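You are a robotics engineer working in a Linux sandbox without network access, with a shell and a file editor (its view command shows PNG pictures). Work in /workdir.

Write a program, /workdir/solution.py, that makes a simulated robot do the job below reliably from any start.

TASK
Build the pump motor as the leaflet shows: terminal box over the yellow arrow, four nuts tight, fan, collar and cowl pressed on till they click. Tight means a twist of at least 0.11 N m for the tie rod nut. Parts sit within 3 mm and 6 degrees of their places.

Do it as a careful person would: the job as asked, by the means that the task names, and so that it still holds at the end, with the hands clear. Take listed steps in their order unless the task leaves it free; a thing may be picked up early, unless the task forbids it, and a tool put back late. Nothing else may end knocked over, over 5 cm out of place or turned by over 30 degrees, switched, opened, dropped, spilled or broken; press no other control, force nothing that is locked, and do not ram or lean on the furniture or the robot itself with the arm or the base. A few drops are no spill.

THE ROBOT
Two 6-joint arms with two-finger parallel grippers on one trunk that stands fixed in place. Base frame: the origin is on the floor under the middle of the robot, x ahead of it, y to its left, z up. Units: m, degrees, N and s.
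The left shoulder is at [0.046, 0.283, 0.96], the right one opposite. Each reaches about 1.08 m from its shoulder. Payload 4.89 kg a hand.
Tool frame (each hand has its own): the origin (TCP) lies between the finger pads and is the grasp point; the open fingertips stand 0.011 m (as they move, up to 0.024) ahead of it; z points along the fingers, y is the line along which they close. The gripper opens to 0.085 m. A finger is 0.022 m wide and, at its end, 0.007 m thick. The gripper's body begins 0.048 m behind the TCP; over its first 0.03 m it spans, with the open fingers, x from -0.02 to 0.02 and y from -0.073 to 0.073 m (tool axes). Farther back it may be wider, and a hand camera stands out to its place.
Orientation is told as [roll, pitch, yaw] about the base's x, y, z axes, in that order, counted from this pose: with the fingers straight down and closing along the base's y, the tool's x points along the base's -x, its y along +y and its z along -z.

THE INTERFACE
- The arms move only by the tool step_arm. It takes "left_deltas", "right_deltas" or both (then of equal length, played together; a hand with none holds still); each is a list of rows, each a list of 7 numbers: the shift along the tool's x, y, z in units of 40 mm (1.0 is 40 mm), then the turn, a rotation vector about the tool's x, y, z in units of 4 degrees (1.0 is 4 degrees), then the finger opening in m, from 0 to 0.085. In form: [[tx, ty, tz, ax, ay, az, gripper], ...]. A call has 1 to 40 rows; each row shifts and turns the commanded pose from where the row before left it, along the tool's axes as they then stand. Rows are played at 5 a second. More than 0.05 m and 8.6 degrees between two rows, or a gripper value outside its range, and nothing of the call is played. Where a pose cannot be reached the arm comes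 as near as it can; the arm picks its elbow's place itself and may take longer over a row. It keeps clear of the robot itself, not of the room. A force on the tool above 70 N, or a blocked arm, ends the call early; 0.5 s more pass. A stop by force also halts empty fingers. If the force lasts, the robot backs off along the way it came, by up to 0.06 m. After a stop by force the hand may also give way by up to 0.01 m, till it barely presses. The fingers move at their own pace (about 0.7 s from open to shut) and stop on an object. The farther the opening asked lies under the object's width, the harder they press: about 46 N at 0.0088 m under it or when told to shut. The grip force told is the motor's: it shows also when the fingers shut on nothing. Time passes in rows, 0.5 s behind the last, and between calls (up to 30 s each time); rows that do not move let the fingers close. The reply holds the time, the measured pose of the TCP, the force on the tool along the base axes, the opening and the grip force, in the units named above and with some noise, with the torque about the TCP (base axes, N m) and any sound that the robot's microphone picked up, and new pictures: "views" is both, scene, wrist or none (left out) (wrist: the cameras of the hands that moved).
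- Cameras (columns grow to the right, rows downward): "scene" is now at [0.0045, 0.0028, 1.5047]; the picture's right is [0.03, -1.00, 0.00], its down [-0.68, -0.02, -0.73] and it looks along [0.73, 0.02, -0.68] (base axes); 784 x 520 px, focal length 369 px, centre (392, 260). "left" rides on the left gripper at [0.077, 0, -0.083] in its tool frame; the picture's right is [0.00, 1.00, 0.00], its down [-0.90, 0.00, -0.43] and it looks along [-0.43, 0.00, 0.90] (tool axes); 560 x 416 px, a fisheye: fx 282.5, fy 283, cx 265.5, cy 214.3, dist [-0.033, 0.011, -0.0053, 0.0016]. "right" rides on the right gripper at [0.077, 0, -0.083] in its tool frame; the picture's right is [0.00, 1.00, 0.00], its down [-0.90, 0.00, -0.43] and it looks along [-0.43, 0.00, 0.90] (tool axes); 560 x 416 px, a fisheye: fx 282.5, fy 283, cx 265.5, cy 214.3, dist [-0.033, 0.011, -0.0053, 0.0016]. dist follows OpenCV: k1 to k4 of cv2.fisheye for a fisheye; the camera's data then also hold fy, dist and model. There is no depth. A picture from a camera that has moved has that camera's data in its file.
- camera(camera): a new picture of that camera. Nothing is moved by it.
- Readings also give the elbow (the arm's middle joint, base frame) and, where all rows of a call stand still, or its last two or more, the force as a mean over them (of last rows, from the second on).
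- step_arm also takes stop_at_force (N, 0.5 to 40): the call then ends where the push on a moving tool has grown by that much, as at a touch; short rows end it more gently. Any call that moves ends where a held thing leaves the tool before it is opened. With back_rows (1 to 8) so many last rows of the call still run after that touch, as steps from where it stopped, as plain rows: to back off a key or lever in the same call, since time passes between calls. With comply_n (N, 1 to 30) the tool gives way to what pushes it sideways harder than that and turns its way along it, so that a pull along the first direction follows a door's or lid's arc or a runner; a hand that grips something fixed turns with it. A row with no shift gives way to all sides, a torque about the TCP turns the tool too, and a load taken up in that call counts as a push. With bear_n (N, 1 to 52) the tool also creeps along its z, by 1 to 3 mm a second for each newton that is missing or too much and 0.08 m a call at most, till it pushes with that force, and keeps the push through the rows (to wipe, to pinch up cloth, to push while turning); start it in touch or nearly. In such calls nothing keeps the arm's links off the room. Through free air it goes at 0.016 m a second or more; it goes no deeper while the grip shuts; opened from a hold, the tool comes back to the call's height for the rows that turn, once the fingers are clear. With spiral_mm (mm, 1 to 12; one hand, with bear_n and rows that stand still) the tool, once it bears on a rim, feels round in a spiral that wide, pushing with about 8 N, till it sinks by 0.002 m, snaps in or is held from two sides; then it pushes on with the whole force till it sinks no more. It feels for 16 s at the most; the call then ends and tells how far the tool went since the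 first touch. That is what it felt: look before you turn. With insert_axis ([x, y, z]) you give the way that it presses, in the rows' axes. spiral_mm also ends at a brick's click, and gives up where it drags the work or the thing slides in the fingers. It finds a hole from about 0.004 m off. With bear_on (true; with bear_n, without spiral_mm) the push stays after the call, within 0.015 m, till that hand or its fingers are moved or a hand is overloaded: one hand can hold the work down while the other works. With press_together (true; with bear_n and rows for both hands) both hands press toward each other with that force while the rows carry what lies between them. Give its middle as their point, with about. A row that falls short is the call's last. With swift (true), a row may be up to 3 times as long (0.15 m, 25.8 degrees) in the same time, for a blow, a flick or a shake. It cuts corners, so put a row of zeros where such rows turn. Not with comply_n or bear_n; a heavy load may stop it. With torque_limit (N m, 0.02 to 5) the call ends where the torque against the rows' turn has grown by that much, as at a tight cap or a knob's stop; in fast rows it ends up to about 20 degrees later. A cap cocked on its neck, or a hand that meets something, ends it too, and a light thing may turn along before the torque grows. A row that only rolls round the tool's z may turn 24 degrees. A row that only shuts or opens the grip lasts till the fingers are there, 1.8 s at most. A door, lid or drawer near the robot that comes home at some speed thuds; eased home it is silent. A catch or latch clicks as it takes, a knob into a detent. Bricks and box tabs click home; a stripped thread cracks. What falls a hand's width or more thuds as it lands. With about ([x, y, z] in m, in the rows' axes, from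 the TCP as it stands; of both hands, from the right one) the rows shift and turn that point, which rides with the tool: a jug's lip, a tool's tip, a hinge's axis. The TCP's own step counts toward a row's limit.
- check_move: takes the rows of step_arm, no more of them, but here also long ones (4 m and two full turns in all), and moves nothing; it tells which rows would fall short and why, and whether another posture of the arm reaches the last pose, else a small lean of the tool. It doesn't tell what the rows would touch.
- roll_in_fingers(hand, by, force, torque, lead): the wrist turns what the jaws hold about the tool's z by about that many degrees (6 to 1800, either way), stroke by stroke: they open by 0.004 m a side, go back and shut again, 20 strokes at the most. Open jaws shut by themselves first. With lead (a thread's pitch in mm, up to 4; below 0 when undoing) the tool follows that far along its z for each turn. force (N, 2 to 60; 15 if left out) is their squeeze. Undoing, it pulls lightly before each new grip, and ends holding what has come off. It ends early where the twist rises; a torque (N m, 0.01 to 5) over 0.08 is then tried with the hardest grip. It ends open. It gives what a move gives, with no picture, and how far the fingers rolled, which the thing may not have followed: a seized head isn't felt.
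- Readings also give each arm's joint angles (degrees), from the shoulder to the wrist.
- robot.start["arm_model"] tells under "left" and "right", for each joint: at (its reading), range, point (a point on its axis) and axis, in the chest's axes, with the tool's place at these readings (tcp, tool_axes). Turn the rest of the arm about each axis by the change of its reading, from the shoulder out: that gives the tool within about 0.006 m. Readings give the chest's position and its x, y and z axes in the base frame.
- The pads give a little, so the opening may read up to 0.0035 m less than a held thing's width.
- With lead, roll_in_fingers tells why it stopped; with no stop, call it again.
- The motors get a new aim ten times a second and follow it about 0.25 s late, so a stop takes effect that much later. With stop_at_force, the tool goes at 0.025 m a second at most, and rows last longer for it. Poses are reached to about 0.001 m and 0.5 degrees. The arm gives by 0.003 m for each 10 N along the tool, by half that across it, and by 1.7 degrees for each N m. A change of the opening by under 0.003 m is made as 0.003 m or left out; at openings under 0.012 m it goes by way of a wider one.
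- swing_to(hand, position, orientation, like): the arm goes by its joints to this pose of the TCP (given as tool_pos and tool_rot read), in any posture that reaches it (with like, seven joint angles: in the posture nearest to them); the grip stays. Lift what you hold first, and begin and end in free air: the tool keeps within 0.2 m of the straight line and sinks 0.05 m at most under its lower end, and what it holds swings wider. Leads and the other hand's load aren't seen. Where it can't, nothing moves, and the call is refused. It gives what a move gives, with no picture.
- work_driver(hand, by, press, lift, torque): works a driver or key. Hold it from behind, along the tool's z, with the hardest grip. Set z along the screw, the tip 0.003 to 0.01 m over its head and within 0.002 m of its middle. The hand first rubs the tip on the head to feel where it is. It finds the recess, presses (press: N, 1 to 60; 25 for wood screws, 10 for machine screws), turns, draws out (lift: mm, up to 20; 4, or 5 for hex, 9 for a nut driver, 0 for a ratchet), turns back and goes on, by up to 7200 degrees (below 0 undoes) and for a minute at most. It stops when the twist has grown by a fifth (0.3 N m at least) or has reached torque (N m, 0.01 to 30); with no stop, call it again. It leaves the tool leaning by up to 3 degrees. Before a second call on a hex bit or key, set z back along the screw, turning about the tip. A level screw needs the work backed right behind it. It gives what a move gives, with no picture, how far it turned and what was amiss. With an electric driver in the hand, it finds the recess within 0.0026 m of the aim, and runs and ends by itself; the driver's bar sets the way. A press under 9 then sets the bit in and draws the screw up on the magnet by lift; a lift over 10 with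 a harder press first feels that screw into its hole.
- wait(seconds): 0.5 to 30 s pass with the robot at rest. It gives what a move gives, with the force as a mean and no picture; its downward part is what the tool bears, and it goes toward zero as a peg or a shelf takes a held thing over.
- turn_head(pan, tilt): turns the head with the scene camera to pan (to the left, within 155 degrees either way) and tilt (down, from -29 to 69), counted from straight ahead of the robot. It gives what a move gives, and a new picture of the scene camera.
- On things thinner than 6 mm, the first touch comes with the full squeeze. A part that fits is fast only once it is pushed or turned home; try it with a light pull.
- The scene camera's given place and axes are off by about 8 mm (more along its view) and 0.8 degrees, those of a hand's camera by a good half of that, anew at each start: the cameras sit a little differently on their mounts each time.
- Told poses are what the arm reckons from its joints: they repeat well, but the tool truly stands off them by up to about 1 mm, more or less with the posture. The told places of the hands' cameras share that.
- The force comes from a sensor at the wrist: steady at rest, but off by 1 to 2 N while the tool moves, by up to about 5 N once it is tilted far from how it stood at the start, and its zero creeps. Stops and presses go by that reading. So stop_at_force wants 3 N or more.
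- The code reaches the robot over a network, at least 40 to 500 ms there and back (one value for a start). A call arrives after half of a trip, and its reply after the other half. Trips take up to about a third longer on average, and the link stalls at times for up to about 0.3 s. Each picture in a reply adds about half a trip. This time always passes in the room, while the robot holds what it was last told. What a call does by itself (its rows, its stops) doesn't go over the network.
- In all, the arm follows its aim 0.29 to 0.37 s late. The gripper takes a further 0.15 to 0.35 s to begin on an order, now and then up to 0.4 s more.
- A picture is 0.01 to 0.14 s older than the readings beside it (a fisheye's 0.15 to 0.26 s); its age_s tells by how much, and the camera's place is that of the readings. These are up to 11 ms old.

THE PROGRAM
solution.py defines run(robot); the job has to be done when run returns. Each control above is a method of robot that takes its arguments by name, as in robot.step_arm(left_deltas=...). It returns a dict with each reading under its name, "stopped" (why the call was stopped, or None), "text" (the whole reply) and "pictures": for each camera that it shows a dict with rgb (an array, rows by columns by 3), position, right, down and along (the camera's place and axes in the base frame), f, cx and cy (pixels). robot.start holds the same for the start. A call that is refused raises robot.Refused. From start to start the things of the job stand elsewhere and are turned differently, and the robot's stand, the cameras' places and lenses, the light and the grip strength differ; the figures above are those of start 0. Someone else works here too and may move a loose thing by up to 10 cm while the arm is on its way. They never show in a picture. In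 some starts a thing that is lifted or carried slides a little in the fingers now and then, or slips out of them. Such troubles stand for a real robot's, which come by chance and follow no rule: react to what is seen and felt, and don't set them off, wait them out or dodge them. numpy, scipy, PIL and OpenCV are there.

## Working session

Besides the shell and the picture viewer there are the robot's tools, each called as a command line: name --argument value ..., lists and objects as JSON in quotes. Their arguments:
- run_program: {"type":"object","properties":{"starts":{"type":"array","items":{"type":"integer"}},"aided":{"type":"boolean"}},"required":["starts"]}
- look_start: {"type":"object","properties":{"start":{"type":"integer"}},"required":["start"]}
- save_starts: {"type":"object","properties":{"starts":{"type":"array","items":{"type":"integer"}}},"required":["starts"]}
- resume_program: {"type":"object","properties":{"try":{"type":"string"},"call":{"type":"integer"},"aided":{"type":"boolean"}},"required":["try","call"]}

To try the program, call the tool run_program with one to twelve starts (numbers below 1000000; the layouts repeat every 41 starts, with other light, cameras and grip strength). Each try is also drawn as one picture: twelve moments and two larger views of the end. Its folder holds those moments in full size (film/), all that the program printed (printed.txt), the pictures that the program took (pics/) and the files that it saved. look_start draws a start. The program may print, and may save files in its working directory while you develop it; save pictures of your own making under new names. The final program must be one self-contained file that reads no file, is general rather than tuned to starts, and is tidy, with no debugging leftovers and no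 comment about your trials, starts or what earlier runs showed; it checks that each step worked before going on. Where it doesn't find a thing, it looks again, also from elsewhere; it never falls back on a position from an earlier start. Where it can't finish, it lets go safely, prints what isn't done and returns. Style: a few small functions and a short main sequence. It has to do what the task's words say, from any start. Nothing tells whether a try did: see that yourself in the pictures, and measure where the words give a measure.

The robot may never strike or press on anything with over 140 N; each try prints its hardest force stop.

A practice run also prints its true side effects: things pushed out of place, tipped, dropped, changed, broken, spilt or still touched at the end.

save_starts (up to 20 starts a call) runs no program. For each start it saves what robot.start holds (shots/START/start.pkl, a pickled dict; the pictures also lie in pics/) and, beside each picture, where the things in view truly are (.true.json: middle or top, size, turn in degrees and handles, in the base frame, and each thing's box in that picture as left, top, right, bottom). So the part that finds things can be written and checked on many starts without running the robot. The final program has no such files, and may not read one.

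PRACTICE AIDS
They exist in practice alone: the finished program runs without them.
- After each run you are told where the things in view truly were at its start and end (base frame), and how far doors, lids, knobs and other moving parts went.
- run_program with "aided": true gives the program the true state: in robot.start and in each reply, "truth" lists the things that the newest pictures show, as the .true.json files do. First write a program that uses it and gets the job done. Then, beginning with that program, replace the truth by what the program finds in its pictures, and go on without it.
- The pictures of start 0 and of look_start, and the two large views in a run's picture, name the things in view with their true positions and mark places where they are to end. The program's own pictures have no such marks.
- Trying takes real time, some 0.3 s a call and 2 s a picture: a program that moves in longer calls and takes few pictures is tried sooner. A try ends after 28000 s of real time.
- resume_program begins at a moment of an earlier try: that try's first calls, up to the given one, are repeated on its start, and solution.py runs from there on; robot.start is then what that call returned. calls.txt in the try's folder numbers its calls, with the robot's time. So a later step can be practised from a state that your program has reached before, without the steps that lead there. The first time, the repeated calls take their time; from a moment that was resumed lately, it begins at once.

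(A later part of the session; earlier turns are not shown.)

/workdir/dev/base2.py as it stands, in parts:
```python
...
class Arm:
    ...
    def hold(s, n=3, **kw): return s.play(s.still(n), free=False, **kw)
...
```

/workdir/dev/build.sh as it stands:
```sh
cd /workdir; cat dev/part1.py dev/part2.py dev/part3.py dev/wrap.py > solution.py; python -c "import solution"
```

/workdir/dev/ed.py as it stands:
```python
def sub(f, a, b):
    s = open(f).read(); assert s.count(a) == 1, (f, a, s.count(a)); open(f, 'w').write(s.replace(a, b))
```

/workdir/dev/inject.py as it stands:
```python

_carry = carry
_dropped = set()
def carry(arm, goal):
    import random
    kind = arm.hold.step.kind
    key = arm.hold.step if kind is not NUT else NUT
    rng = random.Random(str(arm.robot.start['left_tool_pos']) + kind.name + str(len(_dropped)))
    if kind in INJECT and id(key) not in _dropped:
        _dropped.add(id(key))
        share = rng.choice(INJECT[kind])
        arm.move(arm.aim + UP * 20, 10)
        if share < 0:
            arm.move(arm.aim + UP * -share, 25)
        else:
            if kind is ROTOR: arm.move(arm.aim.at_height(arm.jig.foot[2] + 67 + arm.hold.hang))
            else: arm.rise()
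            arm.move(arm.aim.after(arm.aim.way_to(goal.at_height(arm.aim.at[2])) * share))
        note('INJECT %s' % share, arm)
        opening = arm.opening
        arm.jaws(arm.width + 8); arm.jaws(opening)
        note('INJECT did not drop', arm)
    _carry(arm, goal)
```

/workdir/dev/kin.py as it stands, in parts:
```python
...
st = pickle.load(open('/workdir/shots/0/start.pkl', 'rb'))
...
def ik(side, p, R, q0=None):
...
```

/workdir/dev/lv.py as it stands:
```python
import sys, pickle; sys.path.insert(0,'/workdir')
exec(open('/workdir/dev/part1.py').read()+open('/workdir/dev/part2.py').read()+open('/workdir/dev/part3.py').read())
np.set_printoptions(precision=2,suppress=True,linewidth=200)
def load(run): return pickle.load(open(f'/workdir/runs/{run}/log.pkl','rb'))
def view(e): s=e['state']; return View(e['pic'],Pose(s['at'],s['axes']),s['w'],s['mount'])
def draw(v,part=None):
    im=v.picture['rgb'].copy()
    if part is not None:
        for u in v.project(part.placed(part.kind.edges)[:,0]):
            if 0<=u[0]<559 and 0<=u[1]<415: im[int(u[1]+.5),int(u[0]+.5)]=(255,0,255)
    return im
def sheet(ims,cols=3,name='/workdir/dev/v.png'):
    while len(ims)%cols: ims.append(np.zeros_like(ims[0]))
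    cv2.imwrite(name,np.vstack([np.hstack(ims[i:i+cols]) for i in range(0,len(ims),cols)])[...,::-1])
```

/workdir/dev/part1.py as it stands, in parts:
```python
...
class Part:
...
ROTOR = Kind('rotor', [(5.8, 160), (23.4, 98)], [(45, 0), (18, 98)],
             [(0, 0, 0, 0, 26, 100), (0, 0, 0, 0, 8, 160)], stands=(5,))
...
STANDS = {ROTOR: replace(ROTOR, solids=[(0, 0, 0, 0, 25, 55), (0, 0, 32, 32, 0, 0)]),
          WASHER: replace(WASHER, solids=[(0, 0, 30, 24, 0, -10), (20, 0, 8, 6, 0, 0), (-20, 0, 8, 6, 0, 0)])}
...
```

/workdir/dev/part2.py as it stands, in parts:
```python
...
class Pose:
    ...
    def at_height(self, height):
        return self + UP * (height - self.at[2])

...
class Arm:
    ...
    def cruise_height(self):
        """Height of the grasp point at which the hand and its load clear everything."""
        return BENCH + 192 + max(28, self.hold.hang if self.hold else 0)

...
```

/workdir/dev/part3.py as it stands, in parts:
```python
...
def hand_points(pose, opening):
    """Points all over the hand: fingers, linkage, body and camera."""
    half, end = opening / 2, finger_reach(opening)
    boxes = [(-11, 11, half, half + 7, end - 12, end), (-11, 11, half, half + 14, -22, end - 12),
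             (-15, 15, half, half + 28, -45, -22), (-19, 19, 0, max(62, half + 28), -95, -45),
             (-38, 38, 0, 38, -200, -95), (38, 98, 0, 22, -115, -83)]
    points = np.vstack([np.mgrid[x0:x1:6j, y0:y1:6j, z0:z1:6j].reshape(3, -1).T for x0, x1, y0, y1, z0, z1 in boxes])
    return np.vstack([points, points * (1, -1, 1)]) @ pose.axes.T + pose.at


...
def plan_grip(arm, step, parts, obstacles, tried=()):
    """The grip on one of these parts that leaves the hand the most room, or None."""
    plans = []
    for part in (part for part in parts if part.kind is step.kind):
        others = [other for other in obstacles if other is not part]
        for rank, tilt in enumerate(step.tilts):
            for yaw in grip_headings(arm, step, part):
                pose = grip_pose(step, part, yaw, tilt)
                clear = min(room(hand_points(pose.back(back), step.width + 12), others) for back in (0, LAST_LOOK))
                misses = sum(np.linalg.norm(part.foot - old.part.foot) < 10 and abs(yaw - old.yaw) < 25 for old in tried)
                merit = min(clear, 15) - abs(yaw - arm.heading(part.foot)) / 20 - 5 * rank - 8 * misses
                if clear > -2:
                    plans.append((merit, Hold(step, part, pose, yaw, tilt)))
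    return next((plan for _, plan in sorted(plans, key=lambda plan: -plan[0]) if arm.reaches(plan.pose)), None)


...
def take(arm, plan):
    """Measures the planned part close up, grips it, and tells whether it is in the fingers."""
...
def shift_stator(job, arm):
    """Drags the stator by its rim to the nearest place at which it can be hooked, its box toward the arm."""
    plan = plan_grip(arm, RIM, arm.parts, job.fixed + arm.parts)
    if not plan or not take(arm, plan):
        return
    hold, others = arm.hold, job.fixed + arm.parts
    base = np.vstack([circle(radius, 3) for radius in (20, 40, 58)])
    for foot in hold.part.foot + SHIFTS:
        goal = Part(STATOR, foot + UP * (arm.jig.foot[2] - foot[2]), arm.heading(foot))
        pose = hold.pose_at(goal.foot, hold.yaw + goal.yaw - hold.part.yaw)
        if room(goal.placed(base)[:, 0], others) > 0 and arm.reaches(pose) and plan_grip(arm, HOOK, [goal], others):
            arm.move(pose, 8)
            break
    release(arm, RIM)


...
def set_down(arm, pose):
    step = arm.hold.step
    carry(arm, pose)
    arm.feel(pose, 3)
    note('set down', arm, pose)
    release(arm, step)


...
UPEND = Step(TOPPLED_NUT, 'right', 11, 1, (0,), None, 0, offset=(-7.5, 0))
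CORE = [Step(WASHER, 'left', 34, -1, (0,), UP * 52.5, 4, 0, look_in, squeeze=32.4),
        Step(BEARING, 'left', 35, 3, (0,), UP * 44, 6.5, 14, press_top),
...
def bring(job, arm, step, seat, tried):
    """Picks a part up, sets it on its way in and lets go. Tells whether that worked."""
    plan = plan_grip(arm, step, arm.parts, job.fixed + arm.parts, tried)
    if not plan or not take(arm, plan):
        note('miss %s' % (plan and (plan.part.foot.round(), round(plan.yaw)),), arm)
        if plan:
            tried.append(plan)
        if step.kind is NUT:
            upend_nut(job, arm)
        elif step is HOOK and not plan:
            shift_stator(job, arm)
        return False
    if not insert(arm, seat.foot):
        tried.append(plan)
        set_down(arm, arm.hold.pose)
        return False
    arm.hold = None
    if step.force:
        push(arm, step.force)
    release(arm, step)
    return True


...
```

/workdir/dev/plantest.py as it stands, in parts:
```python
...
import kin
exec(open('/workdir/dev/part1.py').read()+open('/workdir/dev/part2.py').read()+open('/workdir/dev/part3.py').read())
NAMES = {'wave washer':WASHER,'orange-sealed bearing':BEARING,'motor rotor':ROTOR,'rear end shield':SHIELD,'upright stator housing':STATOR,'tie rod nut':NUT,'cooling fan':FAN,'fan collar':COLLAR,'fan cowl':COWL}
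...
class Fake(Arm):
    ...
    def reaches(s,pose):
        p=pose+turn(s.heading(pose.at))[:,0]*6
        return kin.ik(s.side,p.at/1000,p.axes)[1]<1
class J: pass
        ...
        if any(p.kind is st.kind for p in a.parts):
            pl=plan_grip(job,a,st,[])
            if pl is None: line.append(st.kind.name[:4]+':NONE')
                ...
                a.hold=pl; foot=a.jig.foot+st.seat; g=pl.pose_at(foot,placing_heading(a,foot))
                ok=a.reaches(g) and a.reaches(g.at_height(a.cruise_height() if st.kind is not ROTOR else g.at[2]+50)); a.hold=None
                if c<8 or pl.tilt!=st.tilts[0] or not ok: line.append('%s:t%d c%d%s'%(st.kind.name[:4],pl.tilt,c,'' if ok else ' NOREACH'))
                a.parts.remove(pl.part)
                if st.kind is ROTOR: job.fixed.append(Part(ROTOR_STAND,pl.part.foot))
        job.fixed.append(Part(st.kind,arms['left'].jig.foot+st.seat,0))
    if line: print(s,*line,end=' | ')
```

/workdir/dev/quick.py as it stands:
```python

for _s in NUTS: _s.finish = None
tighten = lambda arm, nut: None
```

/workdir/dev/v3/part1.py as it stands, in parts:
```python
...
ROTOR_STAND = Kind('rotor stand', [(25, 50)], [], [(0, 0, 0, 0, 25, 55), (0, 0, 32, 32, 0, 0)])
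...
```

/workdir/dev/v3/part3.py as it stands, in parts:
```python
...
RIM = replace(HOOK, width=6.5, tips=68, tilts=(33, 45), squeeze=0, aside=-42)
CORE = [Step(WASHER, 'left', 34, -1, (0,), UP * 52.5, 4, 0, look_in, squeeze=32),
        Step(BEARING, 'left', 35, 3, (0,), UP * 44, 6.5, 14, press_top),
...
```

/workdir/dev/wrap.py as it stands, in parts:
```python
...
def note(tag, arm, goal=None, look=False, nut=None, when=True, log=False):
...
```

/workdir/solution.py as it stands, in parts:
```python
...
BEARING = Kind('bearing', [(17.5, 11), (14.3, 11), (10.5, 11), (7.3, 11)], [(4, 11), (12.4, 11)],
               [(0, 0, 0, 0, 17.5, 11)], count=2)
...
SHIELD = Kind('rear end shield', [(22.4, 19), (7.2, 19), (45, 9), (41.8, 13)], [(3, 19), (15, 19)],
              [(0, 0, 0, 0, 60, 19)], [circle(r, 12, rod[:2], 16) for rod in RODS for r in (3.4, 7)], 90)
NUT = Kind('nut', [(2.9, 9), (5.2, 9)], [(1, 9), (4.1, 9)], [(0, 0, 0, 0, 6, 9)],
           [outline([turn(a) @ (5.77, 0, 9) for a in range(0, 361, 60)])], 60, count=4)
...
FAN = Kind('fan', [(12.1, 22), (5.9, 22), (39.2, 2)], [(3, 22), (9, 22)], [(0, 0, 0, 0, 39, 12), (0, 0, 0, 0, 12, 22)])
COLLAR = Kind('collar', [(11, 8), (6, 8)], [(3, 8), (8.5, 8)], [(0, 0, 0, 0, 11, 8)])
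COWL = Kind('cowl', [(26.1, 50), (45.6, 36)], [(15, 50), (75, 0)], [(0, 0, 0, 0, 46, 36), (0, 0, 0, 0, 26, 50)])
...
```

resume_program --try "042_start17" --call 92 --aided true

```text
start 17: the program ran to its end; ended at 484 s after 214 calls; force stops 0; side effects: none; picture: runs/049_start17/film.png
truly, at the start (base frame, m): wave washer middle [0.73, 0.37, 0.755], turned -90.0 degrees; orange-sealed bearing middle [0.729, 0.171, 0.745], turned -105.0 degrees; orange-sealed bearing middle [0.798, 0.18, 0.745], turned -91.0 degrees; motor rotor middle [0.87, 0.24, 0.825], turned -90.0 degrees; upright stator housing middle [0.936, -0.112, 0.778], turned -131.0 degrees; rear end shield middle [0.823, 0.418, 0.749], turned -80.0 degrees; tie rod nut middle [0.727, -0.067, 0.745], turned -96.0 degrees; tie rod nut middle [0.696, -0.118, 0.745], turned -84.0 degrees; tie rod nut middle [0.768, -0.097, 0.745], turned -64.0 degrees; tie rod nut middle [0.754, -0.143, 0.745], turned -61.0 degrees; cooling fan middle [0.866, -0.274, 0.751], turned -121.0 degrees; fan collar middle [0.664, -0.271, 0.744], turned -59.0 degrees; fan cowl middle [0.993, -0.34, 0.765], turned -87.0 degrees; nut driver middle [0.646, 0.128, 0.755], turned -93.0 degrees
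truly, at the end (base frame, m): wave washer middle [0.76, 0.283, 0.741], turned -84.0 degrees; orange-sealed bearing middle [0.729, 0.171, 0.745], turned -105.0 degrees; orange-sealed bearing middle [0.798, 0.18, 0.745], turned -91.0 degrees; motor rotor middle [0.87, 0.24, 0.825], turned -90.0 degrees; upright stator housing middle [0.936, -0.112, 0.778], turned -131.0 degrees; rear end shield middle [0.823, 0.418, 0.749], turned -80.0 degrees; cooling fan middle [0.866, -0.274, 0.751], turned -121.0 degrees; fan collar middle [0.664, -0.271, 0.744], turned -59.0 degrees; fan cowl middle [0.993, -0.34, 0.765], turned -87.0 degrees; nut driver middle [0.646, 0.128, 0.755], turned -93.0 degrees
Done: the motor is built.
```

```bash
cd /workdir; cut -c1-120 runs/049_start17/notes.txt
```

```text
14 164 VAR 0.5 32.5 -83 touch -1.8 F 2.9 5.4 w 33.6 -> 31.9 (array([762., 280., 740.]), 0)
25 182   STOP stopped in row 1 (left hand): the held thing left the tool; the commanded pose is now the measured one
29 188 VAR 0.5 32.5 -60 touch -2.0 F 3.0 7.2 w 32.9 -> 32.9 (array([758., 277., 740.]), 0)
41 207   STOP stopped in row 5 (left hand): the held thing left the tool; the commanded pose is now the measured one
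44 210 VAR 0.5 32.5 -40 touch -2.0 F 2.8 4.9 w 33.6 -> 32.9 (array([758., 278., 740.]), 0)
59 234 VAR 0.5 32.5 -20 touch -1.9 F 3.2 5.6 w 33.3 -> 33.6 (array([758., 278., 740.]), 0)
74 258 VAR 0.5 32.5 0 touch -2.1 F 2.5 4.8 w 33.6 -> 33.6 (array([759., 278., 768.]), 0)
89 281 VAR 0.5 32.5 20 touch -2.0 F 3.2 5.3 w 33.6 -> 33.6 (array([758., 277., 768.]), 0)
104 304 VAR 0.5 32.5 40 touch -2.1 F 3.3 5.5 w 33.6 -> 32.5 (array([757., 278., 740.]), 0)
119 328 VAR 0.5 32.5 60 touch -2.0 F 3.3 5.7 w 33.3 -> 33.3 (array([758., 278., 740.]), 0)
134 351 VAR 0.5 32.5 90 touch -1.8 F 3.2 5.4 w 33.6 -> 32.5 (array([758., 278., 740.]), 0)
149 378 VAR 0.5 32.5 -83 touch -1.9 F 2.8 5.3 w 33.6 -> 32.9 (array([759., 278., 740.]), 0)
161 398   STOP stopped in row 1 (left hand): the held thing left the tool; the commanded pose is now the measured one
164 401 VAR 0.5 32.5 -45 touch -2.0 F 2.9 6.5 w 33.6 -> 33.3 (array([762., 281., 740.]), 0)
179 424 VAR 0.5 32.5 0 touch -1.9 F 3.1 4.9 w 33.6 -> 33.6 (array([761., 283., 767.]), 0)
194 448 VAR 0.5 32.5 45 touch -2.0 F 3.1 6.4 w 30.0 -> 31.9 (array([761., 283., 740.]), 0)
209 473 VAR 0.5 32.5 90 touch -2.0 F 3.0 6.0 w 33.3 -> 31.9 (array([760., 283., 740.]), 0)
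```

```bash
cd /workdir/dev; python - <<'EOF'
from ed import sub
sub('part3.py', "squeeze=32.4)", "squeeze=32)")
sub('part3.py', "             (-38, 38, 0, 38, -200, -95), (38, 98, 0, 22, -115, -83)]", "             (-53, 53, 0, 20, -200, -88), (-38, 38, 0, 42, -200, -88), (38, 98, 0, 22, -115, -83)]")
sub('part3.py', """                misses = sum(np.linalg.norm(part.foot - old.part.foot) < 10 and abs(yaw - old.yaw) < 25 for old in tried)
""", """                misses = sum(np.linalg.norm(part.foot - old.part.foot) < 15 and abs(yaw - old.yaw) < 25
                             for old in tried if old and old.tilt == tilt)
""")
sub('part3.py', """    if not plan or not take(arm, plan):
        note('miss %s' % (plan and (plan.part.foot.round(), round(plan.yaw)),), arm)
        if plan:
            tried.append(plan)
""", """    tried.append(plan)
    if not plan or not take(arm, plan):
        note('miss %s' % (plan and (plan.part.foot.round(), round(plan.yaw), plan.tilt),), arm)
""")
sub('part3.py', """        tried.append(plan)
        set_down(arm, arm.hold.pose)
""", """        set_down(arm, arm.hold.pose)
""")
sub('plantest.py', "pl=plan_grip(job,a,st,[])", "pl=plan_grip(a,st,a.parts,job.fixed+a.parts)")
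sub('plantest.py', "                if st.kind is ROTOR: job.fixed.append(Part(ROTOR_STAND,pl.part.foot))\n", "")
sub('plantest.py', "    line=[]\n", "    line=[]; job.fixed+=[replace(p,kind=STANDS[p.kind]) for p in P if p.kind in STANDS]\n")
sub('plantest.py', "        return kin.ik(s.side,p.at/1000,p.axes)[1]<1", "        return kin.ik(s.side,p.at/1000,p.axes)[1]<1 and kin.ik(s.side,p.at_height(s.cruise_height()).at/1000,p.axes)[1]<1")
sub('plantest.py', "ok=a.reaches(g) and a.reaches(g.at_height(a.cruise_height() if st.kind is not ROTOR else g.at[2]+50)); a.hold=None", "ok=st.kind is ROTOR or a.reaches(g); a.hold=None")
EOF
time python plantest.py
```

```text
2 rear:t10 c46 | 4 rear:t10 c46 | 5 stat:NONE | 9 rear:t10 c52 | 11 rear:t10 c46 | 12 rear:t20 c96 | 14 bear:t15 c6 rear:t20 c30 | 15 stat:NONE | 16 bear:t0 c3 | 18 stat:t18 c5 rear:t10 c43 | 20 rear:t10 c48 | 21 stat:NONE | 22 rear:t10 c47 | 23 rear:t20 c17 | 26 rear:t20 c23 | 28 bear:t0 c4 nut:t33 c4 | 29 rear:t20 c30 | 30 rear:t10 c68 | 32 rear:t10 c42 | 33 nut:t33 c0 | 36 nut:t33 c0 | 
real	1m54.376s
user	1m54.261s
sys	0m0.108s
```

```bash
cd /workdir/dev; sh build.sh; cat quick.py inject.py >> ../solution.py; cat >> ../solution.py <<'EOF'
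INJECT = {k: (-100, 0.2, 0.4) for k in (SHIELD, NUT, FAN, COLLAR, COWL)}
INJECT[BEARING] = (-100, 0.2)
EOF
cd ..; python -c "import solution"; cat > dev/show.sh <<'EOF'
for d in /workdir/runs/$1_start*; do echo "== $d"; grep -v "survey\|MOVED\|HEARD\|lowered\|pushed\|gripped\|jig" $d/notes.txt | cut -c1-${2:-120}; done
EOF
```

```text
(no output)
```

run_program --starts '[33,36,28,14]' --aided true

```text
start 33: the program ran to its end; ended at 723 s after 431 calls; force stops 0; side effects: none; picture: runs/050_start33/film.png
truly, at the start (base frame, m): wave washer middle [0.73, 0.37, 0.755], turned -90.0 degrees; orange-sealed bearing middle [0.71, 0.215, 0.745], turned -97.0 degrees; orange-sealed bearing middle [0.795, 0.196, 0.745], turned -116.0 degrees; motor rotor middle [0.87, 0.24, 0.825], turned -90.0 degrees; upright stator housing middle [0.923, -0.16, 0.778], turned -93.0 degrees; rear end shield middle [0.931, 0.392, 0.749], turned -98.0 degrees; tie rod nut middle [0.76, -0.02, 0.745], turned -111.0 degrees; tie rod nut middle [0.754, -0.123, 0.745], turned -50.0 degrees; tie rod nut middle [0.679, -0.192, 0.745], turned -53.0 degrees; tie rod nut middle [0.628, -0.15, 0.745], turned -27.0 degrees; cooling fan middle [0.817, -0.312, 0.751], turned -84.0 degrees; fan collar middle [0.87, -0.384, 0.744], turned -104.0 degrees; fan cowl middle [1.01, -0.295, 0.765], turned -80.0 degrees; nut driver middle [0.638, 0.041, 0.755], turned -90.0 degrees
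truly, at the end (base frame, m): orange-sealed bearing middle [0.85, 0.04, 0.871], turned -124.0 degrees; motor rotor middle [0.85, 0.04, 0.838], turned -77.0 degrees; upright stator housing middle [0.837, 0.04, 0.83], turned -90.0 degrees; rear end shield middle [0.942, 0.14, 0.75], turned 157.0 degrees; tie rod nut middle [0.76, -0.02, 0.745], turned -111.0 degrees; tie rod nut middle [0.754, -0.123, 0.745], turned -50.0 degrees; tie rod nut middle [0.679, -0.192, 0.745], turned -53.0 degrees; tie rod nut middle [0.628, -0.15, 0.745], turned -27.0 degrees; cooling fan middle [0.817, -0.312, 0.751], turned -84.0 degrees; fan collar middle [0.87, -0.384, 0.744], turned -104.0 degrees; fan cowl middle [1.01, -0.295, 0.765], turned -80.0 degrees; nut driver middle [0.638, 0.041, 0.755], turned -90.0 degrees
Looking again: the bearing slipped out.
Looking again: the bearing slipped out.
Looking again: the rear end shield slipped out.
Not done: the rear end shield could not be fitted. Still to fit: rear end shield, nut, nut, nut, nut, fan, collar, cowl

start 36: the program ran to its end; ended at 1251 s after 756 calls; force stops 0; side effects: none; picture: runs/050_start36/film.png
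truly, at the start (base frame, m): wave washer middle [0.73, 0.37, 0.755], turned -90.0 degrees; orange-sealed bearing middle [0.801, 0.263, 0.745], turned -106.0 degrees; orange-sealed bearing middle [0.724, 0.249, 0.745], turned -81.0 degrees; motor rotor middle [0.87, 0.24, 0.825], turned -90.0 degrees; upright stator housing middle [0.872, -0.09, 0.778], turned -108.0 degrees; rear end shield middle [0.838, 0.375, 0.749], turned -99.0 degrees; tie rod nut middle [0.756, 0.001, 0.745], turned -119.0 degrees; tie rod nut middle [0.703, -0.137, 0.745], turned -102.0 degrees; tie rod nut middle [0.815, -0.222, 0.745], turned -58.0 degrees; tie rod nut middle [0.618, -0.223, 0.745], turned -54.0 degrees; cooling fan middle [0.904, -0.309, 0.751], turned -96.0 degrees; fan collar middle [0.85, -0.236, 0.744], turned -93.0 degrees; fan cowl middle [1.029, -0.302, 0.765], turned -75.0 degrees; nut driver middle [0.648, -0.05, 0.755], turned -82.0 degrees
truly, at the end (base frame, m): orange-sealed bearing middle [0.851, 0.04, 0.871], turned -128.0 degrees; motor rotor middle [0.851, 0.04, 0.838], turned -77.0 degrees; upright stator housing middle [0.838, 0.04, 0.83], turned -90.0 degrees; rear end shield middle [0.851, 0.04, 0.874], turned -90.0 degrees; tie rod nut middle [0.811, 0.079, 0.886], turned -86.0 degrees; tie rod nut middle [0.811, 0.001, 0.886], turned 29.0 degrees; cooling fan middle [0.871, -0.091, 0.751], turned 108.0 degrees; fan collar middle [0.85, -0.236, 0.744], turned -93.0 degrees; fan cowl middle [1.029, -0.302, 0.765], turned -75.0 degrees; nut driver middle [0.648, -0.05, 0.755], turned -82.0 degrees
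Looking again: the bearing slipped out.
Looking again: the bearing slipped out.
Looking again: the rear end shield slipped out.
Looking again: the nut slipped out.
Looking again: the fan slipped out.
Not done: the fan could not be fitted. Still to fit: fan, collar, cowl

start 28: the program ran to its end; ended at 1224 s after 709 calls; force stops 0; side effects: none; picture: runs/050_start28/film.png
truly, at the start (base frame, m): wave washer middle [0.73, 0.37, 0.755], turned -90.0 degrees; orange-sealed bearing middle [0.8, 0.142, 0.745], turned -73.0 degrees; orange-sealed bearing middle [0.762, 0.281, 0.745], turned -108.0 degrees; motor rotor middle [0.87, 0.24, 0.825], turned -90.0 degrees; upright stator housing middle [0.854, -0.151, 0.778], turned -102.0 degrees; rear end shield middle [0.893, 0.423, 0.749], turned -115.0 degrees; tie rod nut middle [0.748, -0.033, 0.745], turned -46.0 degrees; tie rod nut middle [0.671, -0.144, 0.745], turned -32.0 degrees; tie rod nut middle [0.738, -0.228, 0.745], turned -58.0 degrees; cooling fan middle [0.861, -0.378, 0.751], turned -67.0 degrees; fan collar middle [0.799, -0.29, 0.744], turned -85.0 degrees; fan cowl middle [1.004, -0.217, 0.765], turned -94.0 degrees; nut driver middle [0.666, 0.11, 0.755], turned -83.0 degrees
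truly, at the end (base frame, m): upright stator housing middle [0.838, 0.04, 0.83], turned -90.0 degrees; rear end shield middle [0.851, 0.04, 0.873], turned 180.0 degrees; tie rod nut middle [0.811, 0.079, 0.886], turned -145.0 degrees; fan cowl middle [0.851, 0.04, 0.898], turned -75.0 degrees; nut driver middle [0.666, 0.11, 0.755], turned -83.0 degrees
Looking again: the bearing slipped out.
Looking again: the stator housing slipped out.
Looking again: the stator housing slipped out.
Looking again: the bearing slipped out.
Looking again: the rear end shield slipped out.
Looking again: the nut slipped out.
Looking again: the fan slipped out.
Looking again: the collar slipped out.
Looking again: the cowl slipped out.
Done: the motor is built.

start 14: the program ran to its end; ended at 1340 s after 697 calls; force stops 0; side effects: none; picture: runs/050_start14/film.png
truly, at the start (base frame, m): wave washer middle [0.73, 0.37, 0.755], turned -90.0 degrees; orange-sealed bearing middle [0.743, 0.09, 0.745], turned -101.0 degrees; orange-sealed bearing middle [0.842, 0.351, 0.745], turned -114.0 degrees; motor rotor middle [0.87, 0.24, 0.825], turned -90.0 degrees; upright stator housing middle [0.872, -0.127, 0.778], turned -117.0 degrees; rear end shield middle [1.007, 0.321, 0.749], turned -56.0 degrees; tie rod nut middle [0.689, -0.053, 0.745], turned -117.0 degrees; tie rod nut middle [0.63, -0.154, 0.745], turned -34.0 degrees; cooling fan middle [0.888, -0.339, 0.751], turned -93.0 degrees; fan collar middle [0.702, -0.363, 0.744], turned -123.0 degrees; fan cowl middle [1.011, -0.333, 0.765], turned -78.0 degrees; nut driver middle [0.65, 0.122, 0.755], turned -79.0 degrees
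truly, at the end (base frame, m): upright stator housing middle [0.838, 0.04, 0.83], turned -90.0 degrees; rear end shield middle [0.85, 0.04, 0.873], turned -90.0 degrees; tie rod nut middle [0.811, 0.079, 0.886], turned -86.0 degrees; cooling fan middle [0.85, 0.04, 0.897], turned -66.0 degrees; fan cowl middle [0.85, 0.04, 0.898], turned -24.0 degrees; nut driver middle [0.65, 0.122, 0.755], turned -79.0 degrees
Looking again: the bearing slipped out.
Looking again: the bearing slipped out.
Looking again: the rear end shield slipped out.
Looking again: the nut slipped out.
Looking again: the fan slipped out.
Looking again: the collar slipped out.
Looking again: the cowl slipped out.
Done: the motor is built.
```

```bash
cd /workdir; sh dev/show.sh 050 | grep -v "washer \[\|pressed"
```

```text
== /workdir/runs/050_start14
101 206 INJECT 0.2 bearin true (844 288 935) d (0.3 -0.1 0.8) y-114 t0  w34.7 F(0 0 0)
103 210 SLIP bearin true (829 294 740) d (-14.7 5.7 -194.3) y-159 t0  w0.0 F(0 -0 1)
217 454 INJECT -100 bearin true (829 294 860) d (-0.4 0.0 0.7) y-159 t0  w34.7 F(0 -1 -0)
219 457 SLIP bearin true (832 297 740) d (2.6 3.0 -119.2) y-156 t0  w0.0 F(-0 -1 -0)
241 501 miss (array([832., 297., 740.]), -69, 0)   w47.3 F(1 -2 0)
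319 622 INJECT -100 rear e true (1007 321 860) d (0.6 0.2 -0.0) y-56 t0  w45.6 F(1 -2 -1)
321 626 SLIP rear e true (1007 325 740) d (0.6 4.2 -119.8) y-56 t0  w0.0 F(2 -2 1)
400 742   STOP stopped in row 5 (left hand): the held thing left the tool; the commanded pose is now the measured one
416 776 INJECT -100 nut true (630 -154 860) d (1.2 0.5 0.2) y-35 t0  w10.1 F(-1 -1 -0)
418 779 SLIP nut true (600 -137 740) d (-28.9 17.5 -119.9) y-28 t0  w0.0 F(-1 -1 -1)
538 1032 INJECT 0.4 fan true (873 -187 931) d (0.3 -0.3 -0.6) y-83 t0  w24.1 F(-1 -0 -0)
540 1036 SLIP fan true (871 -190 740) d (-1.7 -3.0 -191.3) y-81 t0  w0.0 F(-1 -0 0)
595 1143 INJECT -100 collar true (702 -364 860) d (0.1 -0.1 0.4) y-123 t0  w22.1 F(-1 -0 0)
597 1147 SLIP collar true (702 -364 740) d (0.1 -0.1 -119.5) y-125 t0  w0.0 F(-1 -0 0)
651 1251 INJECT -100 cowl true (1011 -333 858) d (1.5 0.3 -0.3) y-77 t0  w51.5 F(-1 0 -0)
653 1256 SLIP cowl true (1010 -320 740) d (0.5 13.3 -118.2) y-78 t0  w0.0 F(-1 -0 0)
== /workdir/runs/050_start28
100 170 INJECT -100 bearin true (762 282 859) d (-0.0 0.5 0.0) y-108 t0  w34.8 F(-0 0 0)
102 173 SLIP bearin true (762 281 740) d (-0.0 -0.5 -118.9) y-106 t0  w0.0 F(0 -0 0)
195 336   STOP stopped in row 5 (right hand): the held thing left the tool; the commanded pose is now the measured one
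195 336 SLIP stator true (860 -154 740) d (-5.1 -0.0 -77.3) y-102 t0  w20.0 F(1 -1 1)
225 395 SLIP stator true (849 40 792) d (-1.9 -0.1 -118.6) y-101 t0  w20.5 F(0 -1 0)
247 433 fallen [ 0.2  0.3 -1.9] y-11.3 lean [ 0. -0.] like [0.71, 0.72, 0.69]    w85.1 F(1 0 1)
285 505 INJECT -100 bearin true (799 142 860) d (-0.3 -1.3 -0.1) y-73 t0  w34.8 F(0 -1 -1)
287 508 SLIP bearin (799.3 143.2 860.1)  w0.0 F(0 -1 -1)
309 545 miss (array([771., 140., 738.]), -67, 0)   w47.3 F(-0 -0 -0)
362 643 INJECT 0.2 rear e true (884 347 932) d (-0.3 0.5 -0.2) y-128 t0  w45.5 F(-0 -0 -2)
364 646 SLIP rear e true (884 347 740) d (-0.2 -0.0 -192.1) y-128 t0  w0.0 F(-0 -0 -1)
416 731   STOP stopped in row 5 (left hand): the held thing left the tool; the commanded pose is now the measured one
433 762 INJECT 0.4 nut true (758 -55 933) d (0.9 0.6 -0.0) y-35 t0  w9.9 F(0 -2 2)
435 765 SLIP nut (757.1 -55.6 933.2)  w0.0 F(1 -2 2)
554 976 INJECT 0.4 fan true (857 -210 931) d (1.4 -0.3 -0.4) y-56 t0  w24.0 F(1 -2 0)
556 979 SLIP fan true (856 -209 740) d (0.4 0.8 -191.5) y-60 t0  w0.0 F(1 -2 1)
610 1067 INJECT -100 collar true (799 -291 860) d (0.9 -0.4 0.1) y-85 t0  w22.0 F(1 -2 1)
612 1070 SLIP collar true (798 -291 740) d (-0.1 -0.4 -119.9) y-86 t0  w0.0 F(1 -1 1)
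667 1158   STOP stopped in row 4 (right hand): the held thing left the tool; the commanded pose is now the measured one
667 1158 SLIP cowl true (976 -173 740) d (4.7 -6.6 -191.9) y-90 t0  w40.7 F(1 -2 1)
== /workdir/runs/050_start33
100 176 INJECT -100 bearin true (709 215 860) d (0.9 0.5 1.1) y-97 t0  w34.7 F(-1 -0 1)
102 179 SLIP bearin (708.0 214.5 858.8)  w0.0 F(-1 -0 1)
220 399 INJECT -100 bearin true (795 196 860) d (1.3 0.6 1.3) y-115 t0  w34.7 F(-0 0 0)
222 403 SLIP bearin true (795 196 740) d (1.3 0.6 -118.7) y-111 t0  w0.0 F(-0 0 0)
274 497 INJECT 0.4 rear e true (897 251 932) d (0.0 0.3 0.1) y-95 t0  w45.6 F(1 -0 -1)
276 501 SLIP rear e true (942 140 739) d (45.0 -110.9 -192.9) y157 t178  w0.0 F(0 0 1)
298 531 fallen [-3.9  3.9 -6.6] y16.4 lean [ 5.  -0.5] like [0.47, 0.48, 0.47]    w85.0 F(0 -0 -1)
298 531 miss None   w85.0 F(0 -0 -1)
320 561 fallen [ -2.7   1.6 -10.3] y11.1 lean [ 3.4 -2.9] like [0.49, 0.48, 0.43]    w85.0 F(0 -0 -1)
320 561 miss None   w85.0 F(0 -0 -1)
342 592 fallen [-5.2  4.5 -6.3] y13.6 lean [ 3.1 -3.3] like [0.49, 0.38, 0.43]    w85.0 F(-0 0 -0)
342 592 miss None   w85.0 F(-0 0 -0)
364 623 fallen [-5.1  3.8 -5.2] y14.5 lean [4.5 0.3] like [0.41, 0.45, 0.43]    w85.0 F(0 0 -1)
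364 623 miss None   w85.0 F(0 0 -1)
386 655 fallen [-4.7  3.9 -5.8] y15.2 lean [ 4.9 -0.5] like [0.42, 0.46, 0.44]    w85.0 F(0 -0 -1)
386 655 miss None   w85.0 F(0 -0 -1)
408 686 fallen [-3.4  2.6 -8.9] y12.1 lean [ 3.9 -3. ] like [0.5, 0.5, 0.36]    w85.0 F(-0 1 -0)
408 686 miss None   w85.0 F(-0 1 -0)
430 717 fallen [-4.8  4.3 -5.5] y15.0 lean [5.4 0. ] like [0.43, 0.47, 0.48]    w85.0 F(0 -1 -1)
430 717 miss None   w85.0 F(0 -1 -1)
== /workdir/runs/050_start36
101 171 INJECT 0.2 bearin true (749 207 935) d (0.3 0.3 1.0) y-79 t0  w34.8 F(0 1 -1)
103 174 SLIP bearin true (742 243 740) d (-6.7 36.2 -193.9) y99 t180  w0.0 F(0 1 -0)
219 383 INJECT -100 bearin true (800 264 860) d (0.3 0.1 0.4) y-106 t1  w34.8 F(0 1 -2)
221 386 SLIP bearin true (800 264 740) d (0.3 0.1 -119.6) y-109 t0  w0.0 F(-0 1 -1)
273 475 INJECT -100 rear e true (838 375 860) d (0.3 -0.1 0.6) y-99 t0  w45.5 F(-0 -0 -3)
275 479 SLIP rear e true (838 375 740) d (0.3 -0.1 -119.4) y-100 t0  w0.0 F(0 0 -1)
329 563   STOP stopped in row 5 (left hand): the held thing left the tool; the commanded pose is now the measured one
345 590 miss (array([ 703., -137.,  741.]), 16, 33)   w17.9 F(-1 0 1)
372 637 INJECT -100 nut true (769 -113 860) d (1.0 0.4 0.3) y-98 t0  w9.9 F(-1 0 1)
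374 640 SLIP nut (768.0 -113.4 859.7)  w0.0 F(-1 0 1)
462 797 seen [7.516e+02 3.000e-01 7.418e+02] lean [0 0] [0.13, 0.83]   w22.1 F(-1 0 1)
513 888 set down nut true (756 1 740) d (3.7 0.7 -1.4) y-119 t1 togo (0.2 -0.2 -0.1) w9.9 F(-1 1 1)
531 908 miss None   w85.3 F(0 -0 2)
546 932 miss None   w85.3 F(-0 0 0)
599 1035 INJECT 0.4 fan true (883 -169 931) d (1.3 0.3 -1.1) y-87 t0  w23.9 F(0 0 -0)
601 1038 SLIP fan true (871 -91 740) d (-10.7 78.4 -192.0) y108 t180  w0.0 F(0 0 0)
623 1066 fallen [-2.6 -6.4 -3.1] y0.0 lean [7.5 2.8] like [0.33, 0.29, 0.04]    w85.3 F(0 0 0)
623 1066 miss None   w85.3 F(0 0 0)
645 1096 fallen [-3.7 -5.8 -2.6] y0.0 lean [8.3 4.6] like [0.25, 0.26, 0.05]    w85.3 F(0 1 1)
645 1096 miss None   w85.3 F(0 1 1)
667 1126 fallen [-11.3  -8.2   5.1] y0.0 lean [ 2.9 -0.9] like [0.26, 0.25, 0.09]    w85.3 F(1 -0 -0)
667 1126 miss None   w85.3 F(1 -0 -0)
689 1156 fallen [-4.5 -6.1 -2.4] y0.0 lean [11.4  4.6] like [0.29, 0.23, 0.07]    w85.3 F(1 0 -0)
689 1156 miss None   w85.3 F(1 0 -0)
711 1186 fallen [ -0.5 -12.5   4. ] y0.0 lean [3.2 8.1] like [0.16, 0.23, 0.13]    w85.3 F(1 0 1)
711 1186 miss None   w85.3 F(1 0 1)
733 1216 fallen [-23.   -4.4  23.2] y0.0 lean [-0.  0.] like [0.21, 0.17, 0.26]    w85.3 F(1 1 0)
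733 1216 miss None   w85.3 F(1 1 0)
755 1245 fallen [-9.1 -7.9  1.2] y0.0 lean [-0. -0.] like [0.14, 0.17, 0.12]    w85.3 F(1 0 0)
755 1245 miss None   w85.3 F(1 0 0)
```

```bash
cd /workdir; awk '$1>=330 && $1<=590' runs/050_start36/notes.txt | cut -c1-170 | grep -v "^4[789]. .*lowered\|^50. .*lowered"; awk '$1>=219 && $1<=270' runs/050_start14/notes.txt | cut -c1-150;  awk '$1>=287 && $1<=335' runs/050_start28/notes.txt | cut -c1-150; cd dev; cat > t7.py <<'EOF'
from lv import *
L=[e for e in load('050_start36') if e['where'][-2]=='inspect' and 330<e['n']<570]
print([e['n'] for e in L])
sheet([e['pic']['rgb'] for e in L if e['n']<346 or 450<e['n']<465 or e['n']>546][:6],3)
EOF
python t7.py
```

```text
330 564 pressed rear e true (851 40 864) d (0.4 -0.2 -12.7) y-90 t1 togo (0.2 0.6 1.2) w24.4 F(-0 1 -0)
345 590 miss (array([ 703., -137.,  741.]), 16, 33)   w17.9 F(-1 0 1)
359 606 survey cow(1029 -302 739 0) fan(905 -308 740 0) col(851 -236 740 0) nut(770 -113 741 24) nut(618 -223 739 6) nut(816 -222 740 -2) nut(756 0 741 0)   w85.3 F(-1 -1
370 633 gripped tilt 33 nut true (769 -113 740) d (0.8 0.5 0.1) y-98 t0  w9.9 F(-1 -0 1)
372 637 INJECT -100 nut true (769 -113 860) d (1.0 0.4 0.3) y-98 t0  w9.9 F(-1 0 1)
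373 639   HEARD thud
374 640 SLIP nut (768.0 -113.4 859.7)  w0.0 F(-1 0 1)
388 657 survey cow(1029 -302 739 0) fan(905 -308 740 0) col(851 -236 740 0) nut(618 -223 739 7) nut(816 -222 740 0) nut(761 -124 740 27) nut(756 0 742 1)   w85.3 F(-1 -0 
399 686 gripped tilt 33 nut (616.6 -223.7 740.1)  w9.9 F(-1 -1 2)
405 701 lowered nut (888.5 78.1 885.1) togo (-0.4 -0.2 1.9) w9.9 F(-2 -0 4)
408 705 lowered nut (889.5 78.7 885.7) togo (0.9 0.4 2.5) w9.9 F(-1 -1 4)
411 708 lowered nut (888.4 77.6 883.4) togo (-0.5 -0.7 0.2) w9.9 F(-0 1 1)
425 731 gripped tilt 33 nut true (760 -124 740) d (0.3 0.8 -0.1) y24 t180  w9.9 F(-1 0 1)
431 744 lowered nut true (811 1 883) d (0.4 0.3 0.0) y29 t180 togo (-0.4 -0.1 -0.2) w9.9 F(-1 0 2)
445 767 gripped tilt 33 nut true (815 -222 740) d (1.0 0.2 -0.1) y-56 t0  w9.9 F(-1 0 1)
451 781 lowered nut true (889 1 883) d (0.6 0.6 -0.4) y-32 t1 togo (-0.2 -0.2 0.3) w9.9 F(-1 -0 1)
462 797 seen [7.516e+02 3.000e-01 7.418e+02] lean [0 0] [0.13, 0.83]   w22.1 F(-1 0 1)
465 802 gripped tilt 33 nut true (756 1 740) d (3.9 0.5 -1.5) y-119 t0  w9.9 F(-1 0 2)
513 888 set down nut true (756 1 740) d (3.7 0.7 -1.4) y-119 t1 togo (0.2 -0.2 -0.1) w9.9 F(-1 1 1)
529 908 survey cow(1029 -302 739 0) fan(904 -308 740 0) col(851 -236 740 0) nut(985 108 742 4) nut(756 0 743 -2)   w85.3 F(0 -0 2)
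531 908 miss None   w85.3 F(0 -0 2)
544 932 survey cow(1030 -302 738 0) fan(905 -308 739 0) col(851 -236 739 0) nut(985 94 741 -1) nut(756 0 743 4)   w85.3 F(-0 0 0)
546 932 miss None   w85.3 F(-0 0 0)
559 955 survey cow(1028 -302 740 0) fan(904 -308 741 0) col(850 -236 741 0) nut(756 0 740 4)   w85.3 F(-0 0 1)
570 984 gripped tilt 33 nut true (756 0 740) d (1.5 0.2 -0.4) y-119 t1  w9.9 F(-1 -0 1)
576 997 lowered nut true (812 79 885) d (0.9 0.5 -0.5) y-86 t1 togo (0.0 0.1 2.3) w9.9 F(-1 -0 4)
579 1001 lowered nut true (813 80 886) d (0.7 0.6 -0.9) y-86 t1 togo (1.2 0.7 3.7) w9.9 F(0 0 2)
582 1005 lowered nut true (811 79 882) d (0.8 1.1 -0.6) y-86 t0 togo (-0.9 -0.5 -0.6) w9.9 F(-0 -0 0)
219 457 SLIP bearin true (832 297 740) d (2.6 3.0 -119.2) y-156 t0  w0.0 F(-0 -1 -0)
233 478 survey rea(1006 321 741 33) bea(832 297 740 0)   w85.1 F(2 -1 0)
241 501 miss (array([832., 297., 740.]), -69, 0)   w47.3 F(1 -2 0)
255 523 survey rea(1006 321 740 33) bea(893 344 740 0)   w85.1 F(1 -1 1)
266 553 gripped tilt 0 bearin true (893 344 740) d (-0.2 0.0 0.6) y-158 t0  w34.7 F(0 -1 1)
287 508 SLIP bearin (799.3 143.2 860.1)  w0.0 F(0 -1 -1)
301 525 survey rea(892 423 741 -24) bea(771 140 738 0)   w85.1 F(-0 0 -0)
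309 545 miss (array([771., 140., 738.]), -67, 0)   w47.3 F(-0 -0 -0)
323 562 survey rea(892 424 741 -24) bea(845 151 739 0)   w85.1 F(0 -0 -0)
334 589 gripped tilt 15 bearin true (845 150 740) d (0.2 -1.5 0.2) y-64 t180  w34.8 F(0 -0 0)
[337, 340, 364, 367, 393, 396, 419, 422, 439, 442, 459, 462, 564, 567]
```

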